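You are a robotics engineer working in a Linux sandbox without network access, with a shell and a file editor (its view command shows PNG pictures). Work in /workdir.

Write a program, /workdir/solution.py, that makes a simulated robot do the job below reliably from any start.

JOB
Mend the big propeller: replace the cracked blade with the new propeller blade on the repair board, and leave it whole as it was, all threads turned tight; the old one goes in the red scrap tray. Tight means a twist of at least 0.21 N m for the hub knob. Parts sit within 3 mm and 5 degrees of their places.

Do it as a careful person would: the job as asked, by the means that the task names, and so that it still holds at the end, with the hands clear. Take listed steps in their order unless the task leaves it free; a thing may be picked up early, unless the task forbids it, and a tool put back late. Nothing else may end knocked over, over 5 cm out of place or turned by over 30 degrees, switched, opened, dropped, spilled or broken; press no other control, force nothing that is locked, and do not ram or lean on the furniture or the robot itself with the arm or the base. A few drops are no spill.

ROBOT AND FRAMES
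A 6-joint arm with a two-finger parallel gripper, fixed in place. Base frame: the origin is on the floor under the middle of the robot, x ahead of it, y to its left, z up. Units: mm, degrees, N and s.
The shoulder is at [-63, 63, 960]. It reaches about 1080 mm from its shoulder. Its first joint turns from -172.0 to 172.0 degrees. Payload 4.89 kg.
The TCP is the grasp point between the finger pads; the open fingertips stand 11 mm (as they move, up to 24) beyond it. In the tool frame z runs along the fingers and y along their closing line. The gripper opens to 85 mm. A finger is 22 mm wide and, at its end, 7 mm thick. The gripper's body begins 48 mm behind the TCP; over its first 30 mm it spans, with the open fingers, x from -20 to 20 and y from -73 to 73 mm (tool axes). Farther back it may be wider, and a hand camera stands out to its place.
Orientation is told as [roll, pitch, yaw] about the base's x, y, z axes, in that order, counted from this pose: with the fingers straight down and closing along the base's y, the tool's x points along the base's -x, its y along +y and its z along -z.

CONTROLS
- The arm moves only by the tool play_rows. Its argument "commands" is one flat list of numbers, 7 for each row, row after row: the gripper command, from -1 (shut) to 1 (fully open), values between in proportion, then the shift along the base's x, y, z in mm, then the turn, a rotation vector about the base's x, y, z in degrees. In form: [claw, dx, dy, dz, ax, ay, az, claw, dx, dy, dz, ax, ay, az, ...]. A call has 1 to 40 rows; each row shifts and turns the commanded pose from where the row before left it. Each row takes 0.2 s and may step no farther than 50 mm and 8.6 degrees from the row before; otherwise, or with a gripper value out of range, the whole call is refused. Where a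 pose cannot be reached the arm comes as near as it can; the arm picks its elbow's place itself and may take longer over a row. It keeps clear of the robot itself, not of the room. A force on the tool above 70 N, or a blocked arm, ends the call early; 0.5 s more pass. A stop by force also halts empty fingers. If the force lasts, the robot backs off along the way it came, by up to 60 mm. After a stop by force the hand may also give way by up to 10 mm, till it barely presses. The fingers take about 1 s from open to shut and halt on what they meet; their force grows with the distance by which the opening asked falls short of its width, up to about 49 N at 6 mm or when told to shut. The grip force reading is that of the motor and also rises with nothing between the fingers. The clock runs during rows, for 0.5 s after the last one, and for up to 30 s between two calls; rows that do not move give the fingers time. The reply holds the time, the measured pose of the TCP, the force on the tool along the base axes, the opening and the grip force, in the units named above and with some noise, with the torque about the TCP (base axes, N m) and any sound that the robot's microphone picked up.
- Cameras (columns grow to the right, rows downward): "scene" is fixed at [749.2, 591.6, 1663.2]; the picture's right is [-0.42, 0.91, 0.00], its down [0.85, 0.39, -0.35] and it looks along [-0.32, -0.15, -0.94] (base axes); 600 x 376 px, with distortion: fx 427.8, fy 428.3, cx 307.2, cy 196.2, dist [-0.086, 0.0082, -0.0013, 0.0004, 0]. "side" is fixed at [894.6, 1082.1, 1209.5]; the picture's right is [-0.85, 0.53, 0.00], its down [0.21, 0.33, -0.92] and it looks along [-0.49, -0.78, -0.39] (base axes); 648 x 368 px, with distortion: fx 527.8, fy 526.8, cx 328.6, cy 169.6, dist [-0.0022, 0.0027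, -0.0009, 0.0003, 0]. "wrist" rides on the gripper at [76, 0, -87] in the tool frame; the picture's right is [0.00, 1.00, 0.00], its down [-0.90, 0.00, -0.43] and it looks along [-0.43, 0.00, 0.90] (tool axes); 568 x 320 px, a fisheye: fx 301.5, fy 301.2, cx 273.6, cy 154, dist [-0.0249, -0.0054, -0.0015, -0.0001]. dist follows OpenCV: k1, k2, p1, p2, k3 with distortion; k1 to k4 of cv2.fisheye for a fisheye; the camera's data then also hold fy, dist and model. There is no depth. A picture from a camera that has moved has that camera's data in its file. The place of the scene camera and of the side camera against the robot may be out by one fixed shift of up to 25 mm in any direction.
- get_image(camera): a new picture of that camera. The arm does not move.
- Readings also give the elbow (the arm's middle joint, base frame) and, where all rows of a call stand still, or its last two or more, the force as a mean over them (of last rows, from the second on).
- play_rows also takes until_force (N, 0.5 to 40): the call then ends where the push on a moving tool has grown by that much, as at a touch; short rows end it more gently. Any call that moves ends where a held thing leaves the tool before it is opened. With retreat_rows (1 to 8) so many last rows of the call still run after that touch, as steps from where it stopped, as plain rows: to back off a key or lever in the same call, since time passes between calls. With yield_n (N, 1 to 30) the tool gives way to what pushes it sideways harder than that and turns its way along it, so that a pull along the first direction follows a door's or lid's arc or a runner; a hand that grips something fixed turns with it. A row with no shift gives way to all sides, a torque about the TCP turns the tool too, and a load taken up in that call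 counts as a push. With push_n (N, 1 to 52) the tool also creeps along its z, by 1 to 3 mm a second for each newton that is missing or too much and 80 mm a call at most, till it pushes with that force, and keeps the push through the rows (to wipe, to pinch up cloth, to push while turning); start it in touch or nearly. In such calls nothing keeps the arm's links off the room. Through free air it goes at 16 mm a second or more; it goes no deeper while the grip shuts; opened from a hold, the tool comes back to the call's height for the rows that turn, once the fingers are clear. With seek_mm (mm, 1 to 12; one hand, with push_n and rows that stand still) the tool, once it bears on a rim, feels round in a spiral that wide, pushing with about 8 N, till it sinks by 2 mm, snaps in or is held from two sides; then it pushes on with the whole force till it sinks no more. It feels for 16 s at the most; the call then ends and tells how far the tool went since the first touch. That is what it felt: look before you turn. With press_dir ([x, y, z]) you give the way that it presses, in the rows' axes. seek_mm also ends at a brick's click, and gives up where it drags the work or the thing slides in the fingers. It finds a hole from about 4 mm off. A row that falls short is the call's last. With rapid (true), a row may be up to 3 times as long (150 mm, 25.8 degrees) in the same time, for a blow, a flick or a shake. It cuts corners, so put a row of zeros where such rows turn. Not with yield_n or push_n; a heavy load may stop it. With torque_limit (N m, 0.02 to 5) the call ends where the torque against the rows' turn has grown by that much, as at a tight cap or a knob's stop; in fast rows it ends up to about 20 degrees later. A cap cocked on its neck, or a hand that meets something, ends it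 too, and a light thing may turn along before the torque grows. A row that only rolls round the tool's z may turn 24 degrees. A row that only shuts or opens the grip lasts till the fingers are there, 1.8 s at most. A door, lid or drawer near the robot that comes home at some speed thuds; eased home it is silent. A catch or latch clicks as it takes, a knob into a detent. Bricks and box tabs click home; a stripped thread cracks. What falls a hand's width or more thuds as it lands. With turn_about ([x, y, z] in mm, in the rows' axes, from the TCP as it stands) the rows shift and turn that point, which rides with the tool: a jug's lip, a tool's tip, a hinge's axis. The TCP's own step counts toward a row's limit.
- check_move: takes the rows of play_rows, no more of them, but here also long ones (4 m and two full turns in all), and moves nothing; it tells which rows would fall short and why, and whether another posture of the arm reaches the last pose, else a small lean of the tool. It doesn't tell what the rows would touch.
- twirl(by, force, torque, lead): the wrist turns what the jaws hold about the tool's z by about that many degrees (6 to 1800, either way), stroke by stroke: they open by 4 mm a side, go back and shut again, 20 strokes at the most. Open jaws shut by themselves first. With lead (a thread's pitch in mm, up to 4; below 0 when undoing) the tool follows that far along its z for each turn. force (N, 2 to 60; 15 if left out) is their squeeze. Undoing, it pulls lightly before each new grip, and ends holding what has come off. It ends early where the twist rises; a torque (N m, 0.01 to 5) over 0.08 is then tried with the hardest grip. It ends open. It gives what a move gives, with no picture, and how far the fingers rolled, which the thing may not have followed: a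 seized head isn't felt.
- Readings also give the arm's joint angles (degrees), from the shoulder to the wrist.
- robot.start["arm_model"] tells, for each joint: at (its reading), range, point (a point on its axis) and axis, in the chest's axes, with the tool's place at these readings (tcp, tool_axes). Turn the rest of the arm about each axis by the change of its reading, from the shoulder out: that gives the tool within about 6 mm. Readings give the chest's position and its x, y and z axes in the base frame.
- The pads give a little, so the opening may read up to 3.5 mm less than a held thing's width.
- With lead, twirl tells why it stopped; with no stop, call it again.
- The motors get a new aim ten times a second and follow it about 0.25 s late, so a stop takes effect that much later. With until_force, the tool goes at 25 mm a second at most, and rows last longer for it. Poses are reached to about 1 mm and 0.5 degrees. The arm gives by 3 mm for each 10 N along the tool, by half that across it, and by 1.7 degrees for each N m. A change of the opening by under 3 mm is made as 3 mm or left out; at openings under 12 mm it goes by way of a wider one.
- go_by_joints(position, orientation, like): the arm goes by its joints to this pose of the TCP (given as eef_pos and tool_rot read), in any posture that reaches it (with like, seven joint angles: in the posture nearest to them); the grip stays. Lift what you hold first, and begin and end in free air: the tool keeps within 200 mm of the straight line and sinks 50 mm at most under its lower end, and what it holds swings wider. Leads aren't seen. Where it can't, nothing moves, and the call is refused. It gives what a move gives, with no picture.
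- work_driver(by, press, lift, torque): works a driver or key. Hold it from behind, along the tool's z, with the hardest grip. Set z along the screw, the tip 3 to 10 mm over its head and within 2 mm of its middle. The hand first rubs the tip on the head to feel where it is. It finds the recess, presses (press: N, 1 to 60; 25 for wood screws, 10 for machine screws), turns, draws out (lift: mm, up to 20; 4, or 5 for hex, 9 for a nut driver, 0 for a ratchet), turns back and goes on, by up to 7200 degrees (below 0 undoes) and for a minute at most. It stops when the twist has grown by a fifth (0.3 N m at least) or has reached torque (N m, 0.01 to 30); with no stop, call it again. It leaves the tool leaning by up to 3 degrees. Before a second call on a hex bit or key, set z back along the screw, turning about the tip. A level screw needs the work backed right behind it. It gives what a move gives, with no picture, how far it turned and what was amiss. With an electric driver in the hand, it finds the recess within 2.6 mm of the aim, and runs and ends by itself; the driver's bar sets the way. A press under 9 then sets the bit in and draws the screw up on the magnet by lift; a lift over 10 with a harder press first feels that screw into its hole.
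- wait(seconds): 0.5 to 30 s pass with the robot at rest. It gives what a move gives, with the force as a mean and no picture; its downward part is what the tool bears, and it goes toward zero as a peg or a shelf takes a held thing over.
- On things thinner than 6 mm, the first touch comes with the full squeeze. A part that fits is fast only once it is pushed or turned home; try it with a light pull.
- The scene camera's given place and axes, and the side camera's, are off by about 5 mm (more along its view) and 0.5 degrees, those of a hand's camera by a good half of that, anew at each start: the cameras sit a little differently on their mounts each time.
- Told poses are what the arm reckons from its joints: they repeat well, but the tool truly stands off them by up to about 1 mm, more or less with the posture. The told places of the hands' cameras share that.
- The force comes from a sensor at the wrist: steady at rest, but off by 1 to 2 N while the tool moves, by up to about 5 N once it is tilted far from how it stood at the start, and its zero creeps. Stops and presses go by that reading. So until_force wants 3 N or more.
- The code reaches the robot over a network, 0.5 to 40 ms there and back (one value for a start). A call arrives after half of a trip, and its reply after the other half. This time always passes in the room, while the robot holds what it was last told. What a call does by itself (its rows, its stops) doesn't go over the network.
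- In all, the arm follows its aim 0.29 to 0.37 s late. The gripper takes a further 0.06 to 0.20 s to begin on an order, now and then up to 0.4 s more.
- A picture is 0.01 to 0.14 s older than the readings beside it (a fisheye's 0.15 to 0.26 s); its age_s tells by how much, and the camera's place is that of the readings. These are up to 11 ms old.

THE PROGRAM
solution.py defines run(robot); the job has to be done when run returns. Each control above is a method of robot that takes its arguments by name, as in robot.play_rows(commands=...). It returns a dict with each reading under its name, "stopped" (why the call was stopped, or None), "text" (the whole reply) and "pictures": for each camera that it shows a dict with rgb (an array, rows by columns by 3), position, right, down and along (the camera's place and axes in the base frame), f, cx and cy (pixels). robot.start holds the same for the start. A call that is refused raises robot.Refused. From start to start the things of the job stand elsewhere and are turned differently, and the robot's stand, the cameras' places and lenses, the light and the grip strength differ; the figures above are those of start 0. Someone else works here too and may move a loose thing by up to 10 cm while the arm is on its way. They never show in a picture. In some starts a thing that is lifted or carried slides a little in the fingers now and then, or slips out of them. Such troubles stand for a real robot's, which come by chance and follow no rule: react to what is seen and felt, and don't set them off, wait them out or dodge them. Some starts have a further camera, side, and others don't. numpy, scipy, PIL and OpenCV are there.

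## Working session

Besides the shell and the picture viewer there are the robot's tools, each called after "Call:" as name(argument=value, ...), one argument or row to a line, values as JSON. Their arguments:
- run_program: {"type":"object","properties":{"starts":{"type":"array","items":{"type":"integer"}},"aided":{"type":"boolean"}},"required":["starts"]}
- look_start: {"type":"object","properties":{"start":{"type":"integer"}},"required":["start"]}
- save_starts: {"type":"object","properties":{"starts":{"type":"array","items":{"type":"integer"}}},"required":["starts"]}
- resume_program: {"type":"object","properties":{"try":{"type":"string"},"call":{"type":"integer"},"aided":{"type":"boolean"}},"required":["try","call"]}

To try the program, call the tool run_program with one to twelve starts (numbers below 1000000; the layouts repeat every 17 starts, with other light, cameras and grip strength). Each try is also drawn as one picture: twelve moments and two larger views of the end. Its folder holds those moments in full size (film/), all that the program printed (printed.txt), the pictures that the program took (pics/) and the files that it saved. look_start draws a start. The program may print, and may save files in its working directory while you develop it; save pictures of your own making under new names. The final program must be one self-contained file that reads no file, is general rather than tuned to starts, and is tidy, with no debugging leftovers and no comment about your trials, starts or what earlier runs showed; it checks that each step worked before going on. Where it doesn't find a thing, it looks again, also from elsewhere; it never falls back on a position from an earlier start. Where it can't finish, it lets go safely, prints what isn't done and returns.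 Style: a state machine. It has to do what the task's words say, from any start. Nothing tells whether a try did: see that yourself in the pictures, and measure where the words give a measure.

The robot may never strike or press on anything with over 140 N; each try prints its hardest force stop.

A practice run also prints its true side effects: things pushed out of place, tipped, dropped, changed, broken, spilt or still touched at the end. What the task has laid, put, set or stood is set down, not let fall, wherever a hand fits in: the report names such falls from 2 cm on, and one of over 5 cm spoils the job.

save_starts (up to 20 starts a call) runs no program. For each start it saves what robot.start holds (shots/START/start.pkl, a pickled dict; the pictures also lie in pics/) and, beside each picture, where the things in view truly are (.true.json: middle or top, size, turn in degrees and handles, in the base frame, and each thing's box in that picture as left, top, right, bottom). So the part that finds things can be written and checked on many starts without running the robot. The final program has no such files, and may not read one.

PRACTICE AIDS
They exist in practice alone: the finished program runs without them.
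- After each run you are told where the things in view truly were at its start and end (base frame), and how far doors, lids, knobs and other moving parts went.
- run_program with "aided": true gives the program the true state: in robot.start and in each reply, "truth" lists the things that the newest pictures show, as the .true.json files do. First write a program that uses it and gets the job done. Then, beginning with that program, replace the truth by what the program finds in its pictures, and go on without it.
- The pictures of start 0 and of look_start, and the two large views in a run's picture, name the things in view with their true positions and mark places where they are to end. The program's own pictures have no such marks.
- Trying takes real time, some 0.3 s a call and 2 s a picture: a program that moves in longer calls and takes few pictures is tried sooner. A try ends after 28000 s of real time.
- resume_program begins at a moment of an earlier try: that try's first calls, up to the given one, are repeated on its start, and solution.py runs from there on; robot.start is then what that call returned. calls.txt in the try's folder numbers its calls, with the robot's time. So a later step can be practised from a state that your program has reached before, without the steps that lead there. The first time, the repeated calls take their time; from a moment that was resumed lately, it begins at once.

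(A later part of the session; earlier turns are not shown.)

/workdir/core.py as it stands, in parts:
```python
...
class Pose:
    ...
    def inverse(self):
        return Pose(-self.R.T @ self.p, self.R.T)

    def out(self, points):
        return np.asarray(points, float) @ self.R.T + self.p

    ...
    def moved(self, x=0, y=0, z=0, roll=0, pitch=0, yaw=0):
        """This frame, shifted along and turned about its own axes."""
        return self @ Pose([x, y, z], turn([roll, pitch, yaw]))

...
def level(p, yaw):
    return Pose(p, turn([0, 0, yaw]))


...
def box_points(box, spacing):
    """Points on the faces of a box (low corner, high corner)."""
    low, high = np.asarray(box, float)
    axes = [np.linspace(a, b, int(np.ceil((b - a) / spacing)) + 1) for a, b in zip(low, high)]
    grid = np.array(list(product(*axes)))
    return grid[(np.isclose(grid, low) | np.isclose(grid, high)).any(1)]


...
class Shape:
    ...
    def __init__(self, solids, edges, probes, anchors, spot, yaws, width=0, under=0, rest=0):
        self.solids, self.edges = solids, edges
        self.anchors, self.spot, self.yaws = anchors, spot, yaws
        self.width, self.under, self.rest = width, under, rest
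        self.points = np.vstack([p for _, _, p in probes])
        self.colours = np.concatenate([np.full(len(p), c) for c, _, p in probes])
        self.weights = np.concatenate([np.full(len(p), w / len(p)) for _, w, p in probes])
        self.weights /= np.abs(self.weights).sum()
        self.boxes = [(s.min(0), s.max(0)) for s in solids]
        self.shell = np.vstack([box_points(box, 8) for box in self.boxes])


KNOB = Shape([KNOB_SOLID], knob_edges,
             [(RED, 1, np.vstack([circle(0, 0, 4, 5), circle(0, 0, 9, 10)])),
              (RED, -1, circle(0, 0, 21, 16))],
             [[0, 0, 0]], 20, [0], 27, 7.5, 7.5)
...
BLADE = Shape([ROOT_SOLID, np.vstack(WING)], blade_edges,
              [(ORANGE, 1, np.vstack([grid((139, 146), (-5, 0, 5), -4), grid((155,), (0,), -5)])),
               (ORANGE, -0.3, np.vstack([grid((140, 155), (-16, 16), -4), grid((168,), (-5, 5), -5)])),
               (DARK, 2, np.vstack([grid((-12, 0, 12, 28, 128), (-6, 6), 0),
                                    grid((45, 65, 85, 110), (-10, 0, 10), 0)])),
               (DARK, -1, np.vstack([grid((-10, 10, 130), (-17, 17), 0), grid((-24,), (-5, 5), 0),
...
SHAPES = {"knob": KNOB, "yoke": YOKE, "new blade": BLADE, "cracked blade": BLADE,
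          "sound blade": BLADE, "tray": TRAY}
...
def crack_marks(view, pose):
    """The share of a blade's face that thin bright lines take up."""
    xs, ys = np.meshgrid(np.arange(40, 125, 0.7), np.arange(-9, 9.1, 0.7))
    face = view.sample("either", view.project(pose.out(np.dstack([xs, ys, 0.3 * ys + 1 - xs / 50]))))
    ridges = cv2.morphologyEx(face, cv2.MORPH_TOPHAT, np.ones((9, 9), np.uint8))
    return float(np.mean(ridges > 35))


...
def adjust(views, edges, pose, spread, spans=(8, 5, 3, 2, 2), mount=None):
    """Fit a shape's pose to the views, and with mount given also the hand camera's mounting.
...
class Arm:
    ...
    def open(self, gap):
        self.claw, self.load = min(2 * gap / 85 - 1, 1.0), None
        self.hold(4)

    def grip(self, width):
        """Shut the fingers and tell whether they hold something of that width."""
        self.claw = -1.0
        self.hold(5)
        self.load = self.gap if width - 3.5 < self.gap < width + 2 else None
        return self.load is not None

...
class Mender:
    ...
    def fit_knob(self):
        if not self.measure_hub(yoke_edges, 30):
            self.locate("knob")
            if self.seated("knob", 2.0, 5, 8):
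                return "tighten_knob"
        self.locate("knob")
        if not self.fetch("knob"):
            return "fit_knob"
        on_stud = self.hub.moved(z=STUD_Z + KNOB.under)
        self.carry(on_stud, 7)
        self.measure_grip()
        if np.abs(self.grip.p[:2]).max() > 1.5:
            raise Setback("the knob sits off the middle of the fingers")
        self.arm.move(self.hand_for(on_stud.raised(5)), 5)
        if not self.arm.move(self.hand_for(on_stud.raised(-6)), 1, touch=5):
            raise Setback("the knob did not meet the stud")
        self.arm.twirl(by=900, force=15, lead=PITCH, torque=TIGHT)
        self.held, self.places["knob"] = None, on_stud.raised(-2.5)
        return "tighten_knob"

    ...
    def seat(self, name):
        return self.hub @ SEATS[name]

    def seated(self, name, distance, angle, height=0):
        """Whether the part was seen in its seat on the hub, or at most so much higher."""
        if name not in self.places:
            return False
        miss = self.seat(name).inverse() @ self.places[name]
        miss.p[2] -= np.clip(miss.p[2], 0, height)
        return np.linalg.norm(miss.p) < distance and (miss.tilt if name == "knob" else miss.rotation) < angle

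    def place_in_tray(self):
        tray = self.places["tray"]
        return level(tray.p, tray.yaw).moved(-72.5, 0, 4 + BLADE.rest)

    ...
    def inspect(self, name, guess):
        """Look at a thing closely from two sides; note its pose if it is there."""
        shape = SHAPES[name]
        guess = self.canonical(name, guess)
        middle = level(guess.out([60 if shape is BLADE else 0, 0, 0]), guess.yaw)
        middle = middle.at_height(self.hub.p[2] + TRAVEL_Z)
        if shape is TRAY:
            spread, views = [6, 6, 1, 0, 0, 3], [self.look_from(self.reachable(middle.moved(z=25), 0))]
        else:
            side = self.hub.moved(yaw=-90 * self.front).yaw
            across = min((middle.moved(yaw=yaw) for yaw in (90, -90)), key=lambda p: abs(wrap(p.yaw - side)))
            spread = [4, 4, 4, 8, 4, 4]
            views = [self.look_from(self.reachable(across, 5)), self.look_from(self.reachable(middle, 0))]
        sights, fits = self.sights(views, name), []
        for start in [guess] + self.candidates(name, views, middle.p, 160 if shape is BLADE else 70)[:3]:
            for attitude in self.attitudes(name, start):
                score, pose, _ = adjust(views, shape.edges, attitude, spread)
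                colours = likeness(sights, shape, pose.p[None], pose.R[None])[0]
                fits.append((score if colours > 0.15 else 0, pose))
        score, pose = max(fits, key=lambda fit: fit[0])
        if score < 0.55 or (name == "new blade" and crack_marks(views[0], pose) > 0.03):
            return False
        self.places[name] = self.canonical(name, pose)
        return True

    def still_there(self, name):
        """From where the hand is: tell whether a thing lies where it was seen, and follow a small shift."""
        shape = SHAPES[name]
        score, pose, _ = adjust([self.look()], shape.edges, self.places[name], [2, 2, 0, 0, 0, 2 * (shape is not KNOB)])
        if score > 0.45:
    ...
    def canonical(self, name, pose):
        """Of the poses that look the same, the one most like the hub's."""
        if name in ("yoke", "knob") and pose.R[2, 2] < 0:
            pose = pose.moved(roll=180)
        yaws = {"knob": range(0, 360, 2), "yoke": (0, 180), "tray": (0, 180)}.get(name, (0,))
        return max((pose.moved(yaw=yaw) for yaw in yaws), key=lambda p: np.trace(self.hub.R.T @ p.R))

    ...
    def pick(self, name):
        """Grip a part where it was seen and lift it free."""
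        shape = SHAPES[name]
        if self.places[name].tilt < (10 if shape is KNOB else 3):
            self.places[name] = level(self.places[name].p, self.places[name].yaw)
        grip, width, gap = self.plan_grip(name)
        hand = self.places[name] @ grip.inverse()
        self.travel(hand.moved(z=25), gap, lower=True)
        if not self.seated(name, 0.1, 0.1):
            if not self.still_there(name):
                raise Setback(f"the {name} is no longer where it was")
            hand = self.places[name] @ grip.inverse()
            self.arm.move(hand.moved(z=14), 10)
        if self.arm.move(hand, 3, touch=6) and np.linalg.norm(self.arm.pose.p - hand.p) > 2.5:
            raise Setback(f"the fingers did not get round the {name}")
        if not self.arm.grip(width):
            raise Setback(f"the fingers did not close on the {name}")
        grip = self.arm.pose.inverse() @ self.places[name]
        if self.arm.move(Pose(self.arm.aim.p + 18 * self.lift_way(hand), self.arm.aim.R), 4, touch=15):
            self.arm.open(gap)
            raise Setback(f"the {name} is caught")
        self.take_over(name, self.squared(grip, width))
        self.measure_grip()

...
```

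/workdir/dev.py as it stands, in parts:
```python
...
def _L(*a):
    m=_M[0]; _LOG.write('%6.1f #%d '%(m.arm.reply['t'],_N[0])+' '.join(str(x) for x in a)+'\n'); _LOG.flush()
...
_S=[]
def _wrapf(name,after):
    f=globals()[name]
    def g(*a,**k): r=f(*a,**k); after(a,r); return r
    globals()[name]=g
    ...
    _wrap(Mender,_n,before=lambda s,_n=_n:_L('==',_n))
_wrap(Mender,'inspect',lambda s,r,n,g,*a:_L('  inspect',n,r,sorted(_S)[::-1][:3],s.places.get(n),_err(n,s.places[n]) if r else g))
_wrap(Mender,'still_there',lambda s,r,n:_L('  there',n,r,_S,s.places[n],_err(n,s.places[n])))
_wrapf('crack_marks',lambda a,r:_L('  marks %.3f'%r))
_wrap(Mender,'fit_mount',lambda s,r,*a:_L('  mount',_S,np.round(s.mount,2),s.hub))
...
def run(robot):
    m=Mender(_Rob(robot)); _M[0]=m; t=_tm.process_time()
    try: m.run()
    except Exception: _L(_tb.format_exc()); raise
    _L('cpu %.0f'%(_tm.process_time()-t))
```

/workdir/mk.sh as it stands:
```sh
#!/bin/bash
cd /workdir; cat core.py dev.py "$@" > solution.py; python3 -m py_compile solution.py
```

```bash
cd /workdir; cut -c1-170 runs/013_start3/log.txt | grep -v "marks 0.000" | head -130
```

```text
   0.0 #0 == survey
   0.0 #0   spot [(0.95, [774.1 517.9 817.9|0.0 0.0 134.5]), (0.94, [784.6 522.3 782.5|0.0 0.0 134.3])]
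   0.0 #0   spot [(0.51, [772.4 539.6 830.4|0.0 0.0 134.8]), (0.5, [876.4 481.3 774.5|0.0 0.0 133.3])]
   4.9 #4   spot [(0.84, [774.3 542.4 810.6|0.0 0.0 134.3]), (0.82, [784.3 549.4 797.0|0.0 0.0 134.7])]
   6.4 #6     short row 5 (row 5: joint 3 at its end (1 is at the shoulder); short by 19.0 mm and 0.0 
  12.2 #14   marks 0.092
  12.2 #14   mount [0.97] [-0.12 -0.02 -1.    0.01 -0.08  0.15] [773.2 534.3 822.1|0.0 0.0 -44.9]
  20.8 #23     short row 11, 13 (row 11: joint 3 at its end (1 is at the shoulder); short by 8.0 mm and
  27.4 #31   mount [0.98] [-1.45  0.17 -0.33 -0.04 -0.06  0.13] [774.5 533.8 821.6|0.0 0.0 -45.0]
  33.7 #34     touch at [775.8 534.4 863.7|-0.1 -0.1 -44.7] goal z 854.7 [-0.1, 0.4, 0.8]
  35.4 #36   top 840.00
  35.4 #36   mount [0.98] [-1.44 -0.32  0.69 -0.04 -0.07  0.13] [774.5 533.8 820.5|0.0 0.0 -45.0]
  42.3 #41   spot [(1.0, [823.9 321.4 762.0|0.0 0.0 135.0]), (1.0, [821.6 324.3 762.0|0.0 0.0 135.3])]
  46.7 #45   spot [(0.92, [830.8 314.3 762.0|0.0 0.0 135.1]), (0.61, [875.6 269.4 762.0|0.0 0.0 133.7])]
  46.7 #45   inspect tray True [0.97, 0.78, 0.43] [817.1 321.3 761.1|0.0 0.0 -45.0] err [ 0.1 -0.7 -0.9] yaw -45 tilt 0
  46.7 #45   spot [(0.7, [515.1 625.7 772.7|0.1 6.7 -42.4]), (0.7, [519.1 616.8 785.7|0.0 -2.6 -44.9])]
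  55.4 #53   inspect new blade True [0.85, 0.85, 0.85] [516.8 622.0 776.7|0.9 -0.3 -45.2] err [ 0.9 -0.4 -0.9] yaw -45 tilt 0
  55.4 #53 == unscrew_knob
  59.0 #57   hub True [1.0] [774.6 533.8 820.5|0.0 0.0 -45.0]
  64.1 #61 twirl -1800 fingers rolled: -940.0 strokes: 6 [773.7, 533.7, 853.7] 40.7
 133.8 #63 twirl -1800 fingers rolled: -720.0 strokes: 5 [774.7, 533.4, 855.8] 40.7
 197.8 #65 twirl -1800 fingers rolled: -540.0 strokes: 4 stopped: it has come off its thread and is still held [773.8, 533.1, 862.3] 26.3
 259.7 #73   grip knob [1.0] [-0.0 0.3 -19.8|0.0 0.0 -0.0] err [ 0.8 -0.3 -0.7] yaw 135 tilt 0
 262.0 #74     touch at [727.4 486.5 788.9|0.0 -0.2 -44.7] goal z 773.3 [0.0, 0.3, 0.3]
 262.0 #74   let go knob [727.7 486.7 769.1|0.0 -0.2 -44.7] hand [727.4 486.5 788.9|0.0 -0.2 -44.7]
 265.5 #76 == park_knob
 274.3 #84   inspect knob True [1.0, 1.0, 1.0] [727.1 487.2 768.8|2.1 -0.1 -44.8] err [ 0.1  0.2 -0.5] yaw 135 tilt 0
 274.3 #84 == park_yoke
 282.9 #92   inspect yoke True [0.92, 0.92, 0.91] [774.7 533.6 820.2|-3.2 -0.0 -45.1] err [ 0.6 -0.4 -0.1] yaw -45 tilt 0
 282.9 #93   plan yoke ([0.0 0.0 -21.0|0.0 0.0 0.0], 18, 34)
 287.4 #98   there yoke True [0.92] [774.5 533.6 820.2|-3.2 -0.0 -45.1] err [ 0.5 -0.4 -0.1] yaw -45 tilt 0
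 295.2 #104   grip yoke [0.96] [0.0 0.1 -20.4|0.0 0.6 0.1] err [0.3 0.4 0.1] yaw -45 tilt 0
 302.3 #110   grip yoke [0.98] [0.5 0.2 -21.2|0.0 0.3 0.2] err [ 0.6 -0.8 -0.7] yaw -45 tilt 3
 306.1 #111     touch at [685.5 445.7 787.2|-0.1 -0.4 -45.1] goal z 771.7 [1.2, 0.6, 0.0]
 306.1 #111   let go yoke [686.1 445.3 766.0|-0.1 -0.1 -44.9] hand [685.5 445.7 787.2|-0.1 -0.4 -45.1]
 309.6 #113 == park_yoke
 318.3 #121   inspect yoke True [0.96, 0.96, 0.95] [685.4 445.6 766.5|-3.5 0.7 -45.1] err [ 0.4 -0.4  0.2] yaw -45 tilt 0
 318.3 #121 == scrap_blade
 321.4 #125   spot [(0.78, [827.0 318.4 762.0|0.0 0.0 135.4]), (0.56, [839.9 294.0 762.0|0.0 0.0 129.7])]
 321.4 #125   inspect tray True [0.99, 0.99, 0.53] [818.0 320.6 761.0|0.0 0.0 -45.0] err [ 1.  -1.4 -1. ] yaw -45 tilt 0
 325.9 #129   hub True [0.93] [774.9 533.5 820.5|0.0 0.0 -45.0]
 325.9 #130   plan cracked blade ([0.0 0.0 -21.5|0.0 0.0 0.0], 18, 34)
 337.2 #138   grip cracked blade [0.93] [-0.6 -0.0 -21.6|0.0 0.5 -0.0] err [ 0.2 -0.5 -0.7] yaw -45 tilt 0
 344.6 #144   there tray True [1.0] [817.3 321.7 761.0|0.0 0.0 -44.8] err [ 0.3 -0.3 -1. ] yaw -45 tilt 0
 344.6 #145   grip cracked blade [1.0] [-0.9 0.1 -21.8|0.0 0.8 -0.0] err [-0.1 -0.1 -1.3] yaw -45 tilt 0
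 349.9 #146     touch at [767.4 371.5 793.6|0.1 -0.8 -45.0] goal z 776.8 [0.6, -0.1, -0.2]
 349.9 #146   let go cracked blade [767.0 372.0 771.8|0.1 0.0 -45.0] hand [767.4 371.5 793.6|0.1 -0.8 -45.0]
 353.2 #148 == scrap_blade
 355.4 #152   spot [(0.77, [826.4 320.3 762.0|0.0 0.0 136.4]), (0.36, [768.7 348.4 762.0|0.0 0.0 150.6])]
 355.4 #152   inspect tray True [0.98, 0.98, 0.84] [817.6 320.9 761.2|0.0 0.0 -45.1] err [ 0.6 -1.1 -0.8] yaw -45 tilt 0
 363.8 #160   inspect cracked blade True [0.75, 0.74, 0.74] [767.4 372.1 771.1|1.7 -0.3 -45.1] err [ 0.5 -0.3 -0.5] yaw -45 tilt 0
 363.8 #160 == fit_blade
 373.1 #168   inspect new blade True [0.88, 0.88, 0.88] [516.9 622.2 776.9|1.1 -0.1 -45.9] err [ 0.4  0.1 -0.9] yaw -46 tilt 0
 376.9 #172   hub True [0.97] [774.6 533.8 820.5|0.0 0.0 -45.1]
 376.9 #173   plan new blade ([0.0 0.0 -21.5|0.0 0.0 0.0], 18, 34)
 383.4 #178   there new blade True [0.86] [516.6 622.1 776.9|0.0 -0.0 -45.8] err [ 0.1  0.  -1.1] yaw -46 tilt 0
 391.2 #184   grip new blade [0.88] [0.5 0.1 -21.3|-0.0 0.8 -0.0] err [-0.  -0.6 -2.3] yaw -46 tilt 0
 400.7 #190   grip new blade [0.99] [0.4 0.1 -21.5|-0.0 1.0 -0.0] err [ 0.4 -0.1 -2.1] yaw -45 tilt 1
 406.4 #192     touch at [791.3 516.2 832.6|0.2 -0.9 -45.3] goal z 828.4 [0.8, 0.1, 0.1]
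 406.4 #192   let go new blade [792.3 516.1 812.2|0.0 0.0 -45.1] hand [791.3 516.2 832.6|0.2 -0.9 -45.3]
 409.4 #194 == fit_blade
 409.4 #195     short row 13 (row 13: joint 3 at its end (1 is at the shoulder); short by 4.0 mm and 3.0
 417.9 #203   inspect new blade True [0.65, 0.65, 0.65] [791.9 516.3 810.9|2.1 -0.2 -45.5] err [-0.3 -0.5 -0.9] yaw -45 tilt 0
 417.9 #203 == fit_yoke
 426.9 #211   inspect yoke True [0.99, 0.98, 0.98] [685.9 445.8 765.6|5.2 0.3 -45.1] err [ 0.9 -0.2 -0.7] yaw -45 tilt 0
 429.8 #215   hub True [0.91] [774.6 533.7 820.5|0.0 0.0 -45.1]
 429.8 #216   plan yoke ([0.0 0.0 -21.0|0.0 0.0 0.0], 18, 34)
 435.6 #221   there yoke True [0.99] [686.1 445.7 765.6|5.2 0.3 -45.1] err [ 1.2 -0.3 -0.7] yaw -45 tilt 0
 443.4 #227   grip yoke [0.95] [-0.9 0.7 -21.7|0.0 -0.2 -0.1] err [ 0.3  0.7 -0.8] yaw -45 tilt 0
 450.4 #233   grip yoke [0.94] [-0.9 0.6 -21.2|0.0 0.1 -0.1] err [ 0.6  0.7 -0.6] yaw -45 tilt 5
 455.3 #235     touch at [775.4 532.7 841.6|0.1 -0.2 -45.2] goal z 836.7 [0.5, 0.2, 0.1]
 455.3 #235   let go yoke [774.6 533.7 820.7|0.0 0.0 -45.1] hand [775.4 532.7 841.6|0.1 -0.2 -45.2]
 458.0 #237 == fit_yoke
 466.4 #245   inspect yoke True [0.91, 0.9, 0.9] [775.0 533.4 820.6|0.1 0.3 -45.1] err [-0.   0.4  0.3] yaw -45 tilt 0
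 466.4 #245 == fit_knob
 468.6 #249   hub True [0.96] [775.0 533.3 820.5|0.0 0.0 -45.2]
 477.2 #257   inspect knob True [0.99, 0.99, 0.99] [727.1 487.2 769.0|2.1 -0.1 -45.0] err [ 0.1  0.2 -0.3] yaw 135 tilt 0
 477.2 #258   plan knob ([0.0 0.0 -18.0|0.0 0.0 0.0], 27, 43)
 482.8 #263   there knob True [1.0] [727.1 486.8 769.0|0.0 0.0 -45.0] err [ 0.1 -0.2 -0.3] yaw 135 tilt 0
 490.5 #269   grip knob [1.0] [0.2 -0.1 -17.7|0.1 0.1 -0.1] err [ 1.3 -0.9 -0.6] yaw 135 tilt 0
 496.8 #275   grip knob [1.0] [-0.6 0.1 -17.2|0.1 0.1 -0.1] err [ 0.8  0.1 -0.3] yaw 135 tilt 0
 499.9 #277     touch at [775.0 533.1 855.4|-0.1 -0.1 -44.9] goal z 849.7 [0.1, -0.1, 0.3]
 499.9 #278 twirl 900 fingers rolled: 900.0 strokes: 6 [774.6, 533.7, 853.7] 40.7
 562.8 #278 == tighten_knob
 563.6 #280 twirl 900 fingers rolled: 900.0 strokes: 6 [774.6, 533.5, 851.2] 40.7
 628.5 #282 twirl 900 fingers rolled: 261.0 strokes: 4 stopped: the twist at the wrist rose to the torque asked for [774.3, 533.4, 850.9] 40.7
 673.6 #292   inspect knob True [0.98, 0.97, 0.95] [774.7 533.6 832.4|-0.6 -0.9 -45.0] err [ 0.7 -0.4  0.1] yaw -149 tilt 0
 679.3 #295     touch at [774.8 533.1 863.6|-0.1 0.0 -44.8] goal z 853.6 [1.1, 0.5, 0.5]
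 681.0 #297   top 840.00
 681.0 #297 == check
 684.0 #301   spot [(0.3, [855.1 324.8 762.0|0.0 0.0 104.0]), (0.28, [815.7 284.2 762.0|0.0 0.0 167.2])]
 684.0 #301   inspect tray True [1.0, 0.04, 0.02] [817.6 320.9 761.0|0.0 0.0 -45.0] err [ 0.6 -1.1 -1. ] yaw -45 tilt 0
 692.4 #309   inspect cracked blade True [0.8, 0.8, 0.8] [767.8 371.9 771.2|0.8 -0.1 -45.0] err [ 1.  -0.4 -0.7] yaw -45 tilt 0
 698.1 #311 PRINT The propeller is mended.
 698.1 #311 cpu 7
```

```bash
cd /workdir && for s in 5 6; do grep -E "STOP|PRINT|SOUND|twirl|top|False|grip" runs/013_start$s/log.txt | cut -c1-150; done
```

```text
  33.2 #34   top 840.60
  64.0 #60 twirl -1800 fingers rolled: -771.0 strokes: 6 [703.6, 604.5, 853.1] 40.7
 127.1 #62 twirl -1800 fingers rolled: -720.0 strokes: 5 [703.5, 604.8, 854.9] 40.7
 190.3 #64 twirl -1800 fingers rolled: -720.0 strokes: 5 stopped: it has come off its thread and is still held [703.3, 604.9, 861.3] 26.3
 265.4 #72   grip knob [1.0] [0.7 0.1 -18.0|0.0 0.0 0.0] err [ 0.6 -0.3 -0.2] yaw 135 tilt 0
 300.6 #103   grip yoke [0.98] [-1.0 -0.0 -20.6|-0.0 0.1 -0.1] err [ 0.4 -0.1  0.3] yaw -45 tilt 0
 307.4 #109   grip yoke [0.94] [-1.1 0.3 -20.4|-0.0 0.4 -0.0] err [0.4 0.8 0.3] yaw -45 tilt 0
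 339.4 #137   grip cracked blade [0.73] [-0.7 0.1 -21.0|0.0 0.6 -0.0] err [-0.3  0.7 -0.6] yaw -45 tilt 0
 346.5 #144   grip cracked blade [0.86] [-0.9 0.0 -21.2|0.0 1.1 -0.0] err [ 0.1  0.8 -1. ] yaw -46 tilt 1
 393.1 #183   grip new blade [0.75] [-0.4 -0.0 -21.7|-0.0 0.4 -0.0] err [ 0.2 -0.4 -1.2] yaw -46 tilt 0
 402.6 #189   grip new blade [0.75] [-0.2 -0.1 -21.7|-0.0 0.8 -0.0] err [ 0.8 -0.6 -2.2] yaw -45 tilt 0
 444.8 #225   grip yoke [0.97] [0.7 -0.1 -21.2|0.0 -0.2 -0.1] err [ 0.3 -0.3  0.1] yaw -45 tilt 0
 451.5 #231   grip yoke [0.96] [0.6 0.1 -20.9|0.0 -0.1 -0.1] err [-0.2 -0.  -0.3] yaw -45 tilt 4
 490.2 #267   grip knob [1.0] [1.7 0.1 -18.9|0.0 0.0 -0.2] err [ 1.  -0.   0.2] yaw 135 tilt 0
 496.3 #273   grip knob [1.0] [1.1 -0.0 -18.0|0.0 0.0 -0.2] err [ 0.5 -0.2  0.2] yaw 135 tilt 0
 499.2 #276 twirl 900 fingers rolled: 900.0 strokes: 6 [703.4, 604.1, 855.4] 40.7
 562.7 #278 twirl 900 fingers rolled: 900.0 strokes: 6 [703.6, 604.1, 852.1] 40.7
 626.3 #280 twirl 900 fingers rolled: 274.0 strokes: 4 stopped: the twist at the wrist rose to the torque asked for [703.5, 604.3, 851.8] 40.7
 677.8 #295   top 840.70
 693.8 #309 PRINT The propeller is mended.
  35.0 #34   top 840.20
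  63.6 #59 twirl -1800 fingers rolled: -950.0 strokes: 6 [668.2, 498.5, 854.6] 40.9
 134.3 #61 twirl -1800 fingers rolled: -720.0 strokes: 5 [668.0, 498.7, 857.3] 40.9
 200.0 #63 twirl -1800 fingers rolled: -540.0 strokes: 4 stopped: it has come off its thread and is still held [668.2, 498.3, 863.9] 26.7
 262.9 #71   grip knob [0.99] [-0.2 0.3 -20.6|0.0 0.0 -0.0] err [ 0.5 -0.1  0.1] yaw 135 tilt 0
 297.2 #99   grip yoke [0.96] [-0.9 0.2 -21.2|0.0 0.6 0.2] err [ 0.3 -0.2 -0.1] yaw -45 tilt 1
 304.4 #105   grip yoke [0.95] [-0.2 0.1 -22.0|0.0 -0.1 0.0] err [ 0.8 -0.9 -0.7] yaw -45 tilt 0
 337.1 #133   grip cracked blade [0.93] [-0.9 0.2 -21.8|-0.0 0.4 -0.0] err [ 0.1 -0.6 -1.2] yaw -45 tilt 0
 344.6 #140   grip cracked blade [0.96] [-1.1 0.1 -22.0|-0.0 0.7 -0.0] err [ 0.7  0.1 -1.4] yaw -45 tilt 0
 391.3 #179   grip new blade [0.89] [-0.8 -0.1 -21.5|0.0 0.6 0.0] err [-0.3 -0.2 -1.7] yaw -46 tilt 0
 401.0 #185   grip new blade [0.75] [-1.0 -0.2 -21.6|0.0 1.0 0.0] err [ 0.3 -1.  -2.2] yaw -45 tilt 0
 443.9 #221   grip yoke [0.96] [-0.8 0.2 -21.5|-0.0 -0.0 -0.1] err [ 0.6 -0.7 -0.6] yaw -45 tilt 0
 450.9 #227   grip yoke [0.97] [-0.9 -0.3 -20.9|-0.0 0.2 -0.1] err [-0.1 -0.1 -0.8] yaw -45 tilt 5
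 491.5 #263   grip knob [1.0] [-0.4 0.0 -18.7|-0.1 -0.1 -0.1] err [ 0.5 -0.6 -0.4] yaw 135 tilt 0
 498.0 #269   grip knob [1.0] [-0.8 0.2 -18.3|-0.1 -0.1 -0.1] err [ 0.8 -0.4 -0. ] yaw 135 tilt 0
 501.0 #272 twirl 900 fingers rolled: 900.0 strokes: 6 [668.2, 498.0, 855.6] 40.9
 565.6 #274 twirl 900 fingers rolled: 900.0 strokes: 6 [668.3, 498.6, 854.4] 40.9
 632.0 #276 twirl 900 fingers rolled: 261.0 strokes: 4 stopped: the twist at the wrist rose to the torque asked for [668.4, 498.8, 854.7] 40.9
 685.5 #291   top 840.10
 701.5 #305 PRINT The propeller is mended.
```

```bash
cd /workdir && cat > solution.py <<'EOF'
import numpy as np
def run(robot):
    f=open('log.txt','w')
    def L(*a): f.write(' '.join(map(str,a))+'\n'); f.flush()
    def yaw():
        r=robot.get_image(camera='wrist'); return [t['yaw'] for t in r['truth'] if t['name']=='hub knob']
    r=robot.wait(seconds=1); L('rest',r['moment'],r['tool_rot'],yaw())
    r=robot.play_rows(commands=[-1,0,0,0,0,0,0]*5); L('shut',r['moment'],r['finger_gap'],r['grip_force'])
    for i in range(14):
        r=robot.play_rows(commands=[-1,0,0,0,0,0,-1.0]+[-1,0,0,0,0,0,0]*3); L('cw',r['moment'][2],r['tool_rot'][2],yaw() if i%3==1 else '',r['stopped'],[k for k in r if 'sound' in k or 'heard' in k])
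    for i in range(30):
        r=robot.play_rows(commands=[-1,0,0,0,0,0,(1.0 if i<12 else 6.0)]+[-1,0,0,0,0,0,0]*3); L('ccw',r['moment'][2],r['tool_rot'][2],yaw() if i%3==1 else '',r['stopped'])
EOF
```

```text
(no output)
```

Call:
resume_program(
  try="013_start6",
  call=276,
  aided=true,
)

```text
start 6: the program ran to its end; ended at 738 s after 62 calls; force stops 0; side effects: dr knob is still touched; picture: runs/014_start6/film.png
truly, at the start (base frame, mm): propeller blade middle [599.0, 568.0, 812.0], turned 135.0 degrees; propeller blade middle [461.0, 536.0, 778.0], turned -45.0 degrees; hub yoke middle [668.0, 499.0, 820.0], turned -45.0 degrees; hub knob middle [668.0, 499.0, 832.0], turned -45.0 degrees; cracked blade middle [737.0, 430.0, 812.0], turned -45.0 degrees; scrap top [711.0, 287.0, 766.0], turned -45.0 degrees; red scrap tray middle [711.0, 287.0, 775.0], turned -45.0 degrees
truly, at the end (base frame, mm): propeller blade middle [599.0, 568.0, 812.0], turned 135.0 degrees; propeller blade middle [736.0, 429.0, 812.0], turned -46.0 degrees; hub yoke middle [668.0, 498.0, 820.0], turned -45.0 degrees; hub knob middle [668.0, 498.0, 833.0], turned -41.0 degrees; cracked blade middle [711.0, 285.0, 772.0], turned -45.0 degrees; scrap top [710.0, 287.0, 766.0], turned -45.0 degrees; propeller stand middle [668.0, 498.0, 797.0], turned -45.0 degrees; repair board middle [626.0, 456.0, 767.0], turned -45.0 degrees; aisle side small motor middle [751.0, 673.0, 857.0], turned to 0.0 degrees (shut 0.0, open 360.0); lock nut middle [751.0, 673.0, 877.0], turned -45.0 degrees; aisle side propeller middle [735.0, 680.0, 870.0], turned -45.0 degrees; red scrap tray middle [710.0, 287.0, 775.0], turned -45.0 degrees; phone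 power button middle [740.0, 793.0, 853.0], slid to -0.0 (shut 0.0, open 1.0); outer small motor middle [948.0, 620.0, 857.0], turned to -0.0 degrees (shut 0.0, open 360.0); outer propeller middle [948.0, 604.0, 870.0], turned -45.0 degrees; lock nut middle [948.0, 620.0, 877.0], turned -45.0 degrees
truly, parts that move: aisle side small motor turns from 0 (shut) to 360 (open) degrees: 0 at the start, 0 to 0 on the way, 0 at the end; outer small motor turns from 0 (shut) to 360 (open) degrees: -0 at the start, -0 to -0 on the way, -0 at the end; phone stand turns from 0 (shut) to 44 (open) degrees: 44 at the start, 44 to 44 on the way, 44 at the end; battery strap turns from 0 (shut) to 150 (open) degrees: -0 at the start, -0 to -0 on the way, -0 at the end; aisle side heavy motor turns from 0 (shut) to 360 (open) degrees: 0 at the start, 0 to 0 on the way, 0 at the end; phone power button slides from 0 (shut) to 1 (open) mm: -0 at the start, -0 to -0 on the way, -0 at the end
```

```bash
cd /workdir; cat runs/014_start6/log.txt | cut -c1-80 | paste - - 
```

```text
rest [-0.02, 0.04, 0.0] [0.4, 0.2, 34.7] [-148.0]	shut [-0.18, -0.11, 0.0] 26.7 38.9
cw 0.08 34.1  None []	cw 0.15 33.2 [-148.0] None []
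cw 0.21 32.4  None []	cw 0.29 31.3  None []
cw 0.37 30.4 [-148.0] None []	cw 0.4 29.5  None []
cw 0.44 28.7  None []	cw 0.46 27.6 [-149.0] None []
cw 0.47 26.8  None []	cw 0.46 25.6  None []
cw 0.49 24.9 [-152.0] None []	cw 0.44 23.6  None []
cw 0.48 22.9  None []	cw 0.43 21.6 [-153.0] None []
ccw 0.03 22.0  None	ccw 0.07 23.0 [-153.0] None
ccw 0.02 23.9  None	ccw -0.04 24.8  None
ccw -0.12 25.6 [-153.0] None	ccw -0.15 26.6  None
ccw -0.27 27.4  None	ccw -0.28 28.5 [-153.0] None
ccw -0.32 29.1  None	ccw -0.38 30.0  None
ccw -0.47 31.0 [-152.0] None	ccw -0.46 32.1  None
ccw -0.39 38.3  None	ccw -0.27 44.5 [-139.0] None
ccw -0.17 50.7  None	ccw -0.12 56.5  None
ccw -0.09 62.6 [-120.0] None	ccw -0.08 68.7  None
ccw -0.06 74.9  None	ccw -0.07 80.7 [-102.0] None
ccw -0.06 86.8  None	ccw -0.03 93.1  None
ccw -0.02 98.9 [-84.0] None	ccw -0.02 105.0  None
ccw -0.02 110.8  None	ccw -0.03 116.6 [-65.0] None
ccw -0.01 122.9  None	ccw -0.01 128.7  None
ccw -0.03 134.9 [-47.0] None	ccw 0.0 140.7  None
```

```bash
cd /workdir
python3 - <<'EOF'
s=open('core.py').read()
def rep(a,b,n=1):
    global s
    assert s.count(a)==n,(s.count(a),a)
    s=s.replace(a,b)
rep('''        score, pose = max(fits, key=lambda fit: fit[0])
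        if score < 0.55 or (name == "new blade" and crack_marks(views[0], pose) > 0.03):
            return False
        self.places[name] = self.canonical(name, pose)
        return True
''','''        score, pose = max(fits, key=lambda fit: fit[0])
        if score < 0.5 or (name == "new blade" and crack_marks(views[0], pose) > 0.03):
            return False
        pose = self.canonical(name, pose)
        if pose.tilt < 12:
            flat_score, flat, _ = adjust(views, shape.edges, level(pose.p, pose.yaw), [2, 2, 2, 0, 0, 2], (4, 3, 2))
            pose = flat if flat_score > score - 0.1 else pose
        self.places[name] = pose
        return True
''')
rep('''        if self.places[name].tilt < (10 if shape is KNOB else 3):
            self.places[name] = level(self.places[name].p, self.places[name].yaw)
''','')
rep('''        miss = self.seat(name).inverse() @ self.places[name]
        miss.p[2] -= np.clip(miss.p[2], 0, height)
        return np.linalg.norm(miss.p) < distance and (miss.tilt if name == "knob" else miss.rotation) < angle
''','''        miss, middle = self.seat(name).inverse() @ self.places[name], SHAPES[name].middle
        shift = miss.out(middle) - middle
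        shift[2] -= np.clip(shift[2], -1.5, height)
        return np.linalg.norm(shift) < distance and (miss.tilt if name == "knob" else miss.rotation) < angle
''')
rep('''        self.shell = np.vstack([box_points(box, 8) for box in self.boxes])
''','''        self.shell = np.vstack([box_points(box, 8) for box in self.boxes])
        self.middle = (self.shell.min(0) + self.shell.max(0)) / 2 * [1, 1, 0]
''')
rep('''        return level(tray.p, tray.yaw).moved(-72.5, 0, 4 + BLADE.rest)''','''        return level(tray.p, tray.yaw).moved(-BLADE.middle[0], 0, 4 + BLADE.rest)''')
rep('''np.abs(self.grip.p[:2]).max() > 1.5:''','''np.abs(self.grip.p[:2]).max() > 2:''')
open('core.py','w').write(s)
d=open('dev.py').read()
d=d.replace("    _L('cpu %.0f'","""    try:
        for n in ('new blade','sound blade','yoke'):
            m.inspect(n,m.seat(n)); q=m.seat(n).inverse()@m.places[n]; _L('END',n,np.round(q.out(SHAPES[n].middle)-SHAPES[n].middle,1),np.round(q.angles,1))
    except Exception as e: _L('END',e)
    _L('cpu %.0f'""")
d=d.replace("_wrapf('crack_marks',lambda a,r:_L(","_wrapf('crack_marks',lambda a,r:r>0.003 and _L(")
d=d.replace("_L('  inspect',n,r,sorted(_S)[::-1][:3]","_L('  inspect',n,r,max(_S),_S[-1]")
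open('dev.py','w').write(d)
EOF
./mk.sh
```

```text
(no output)
```

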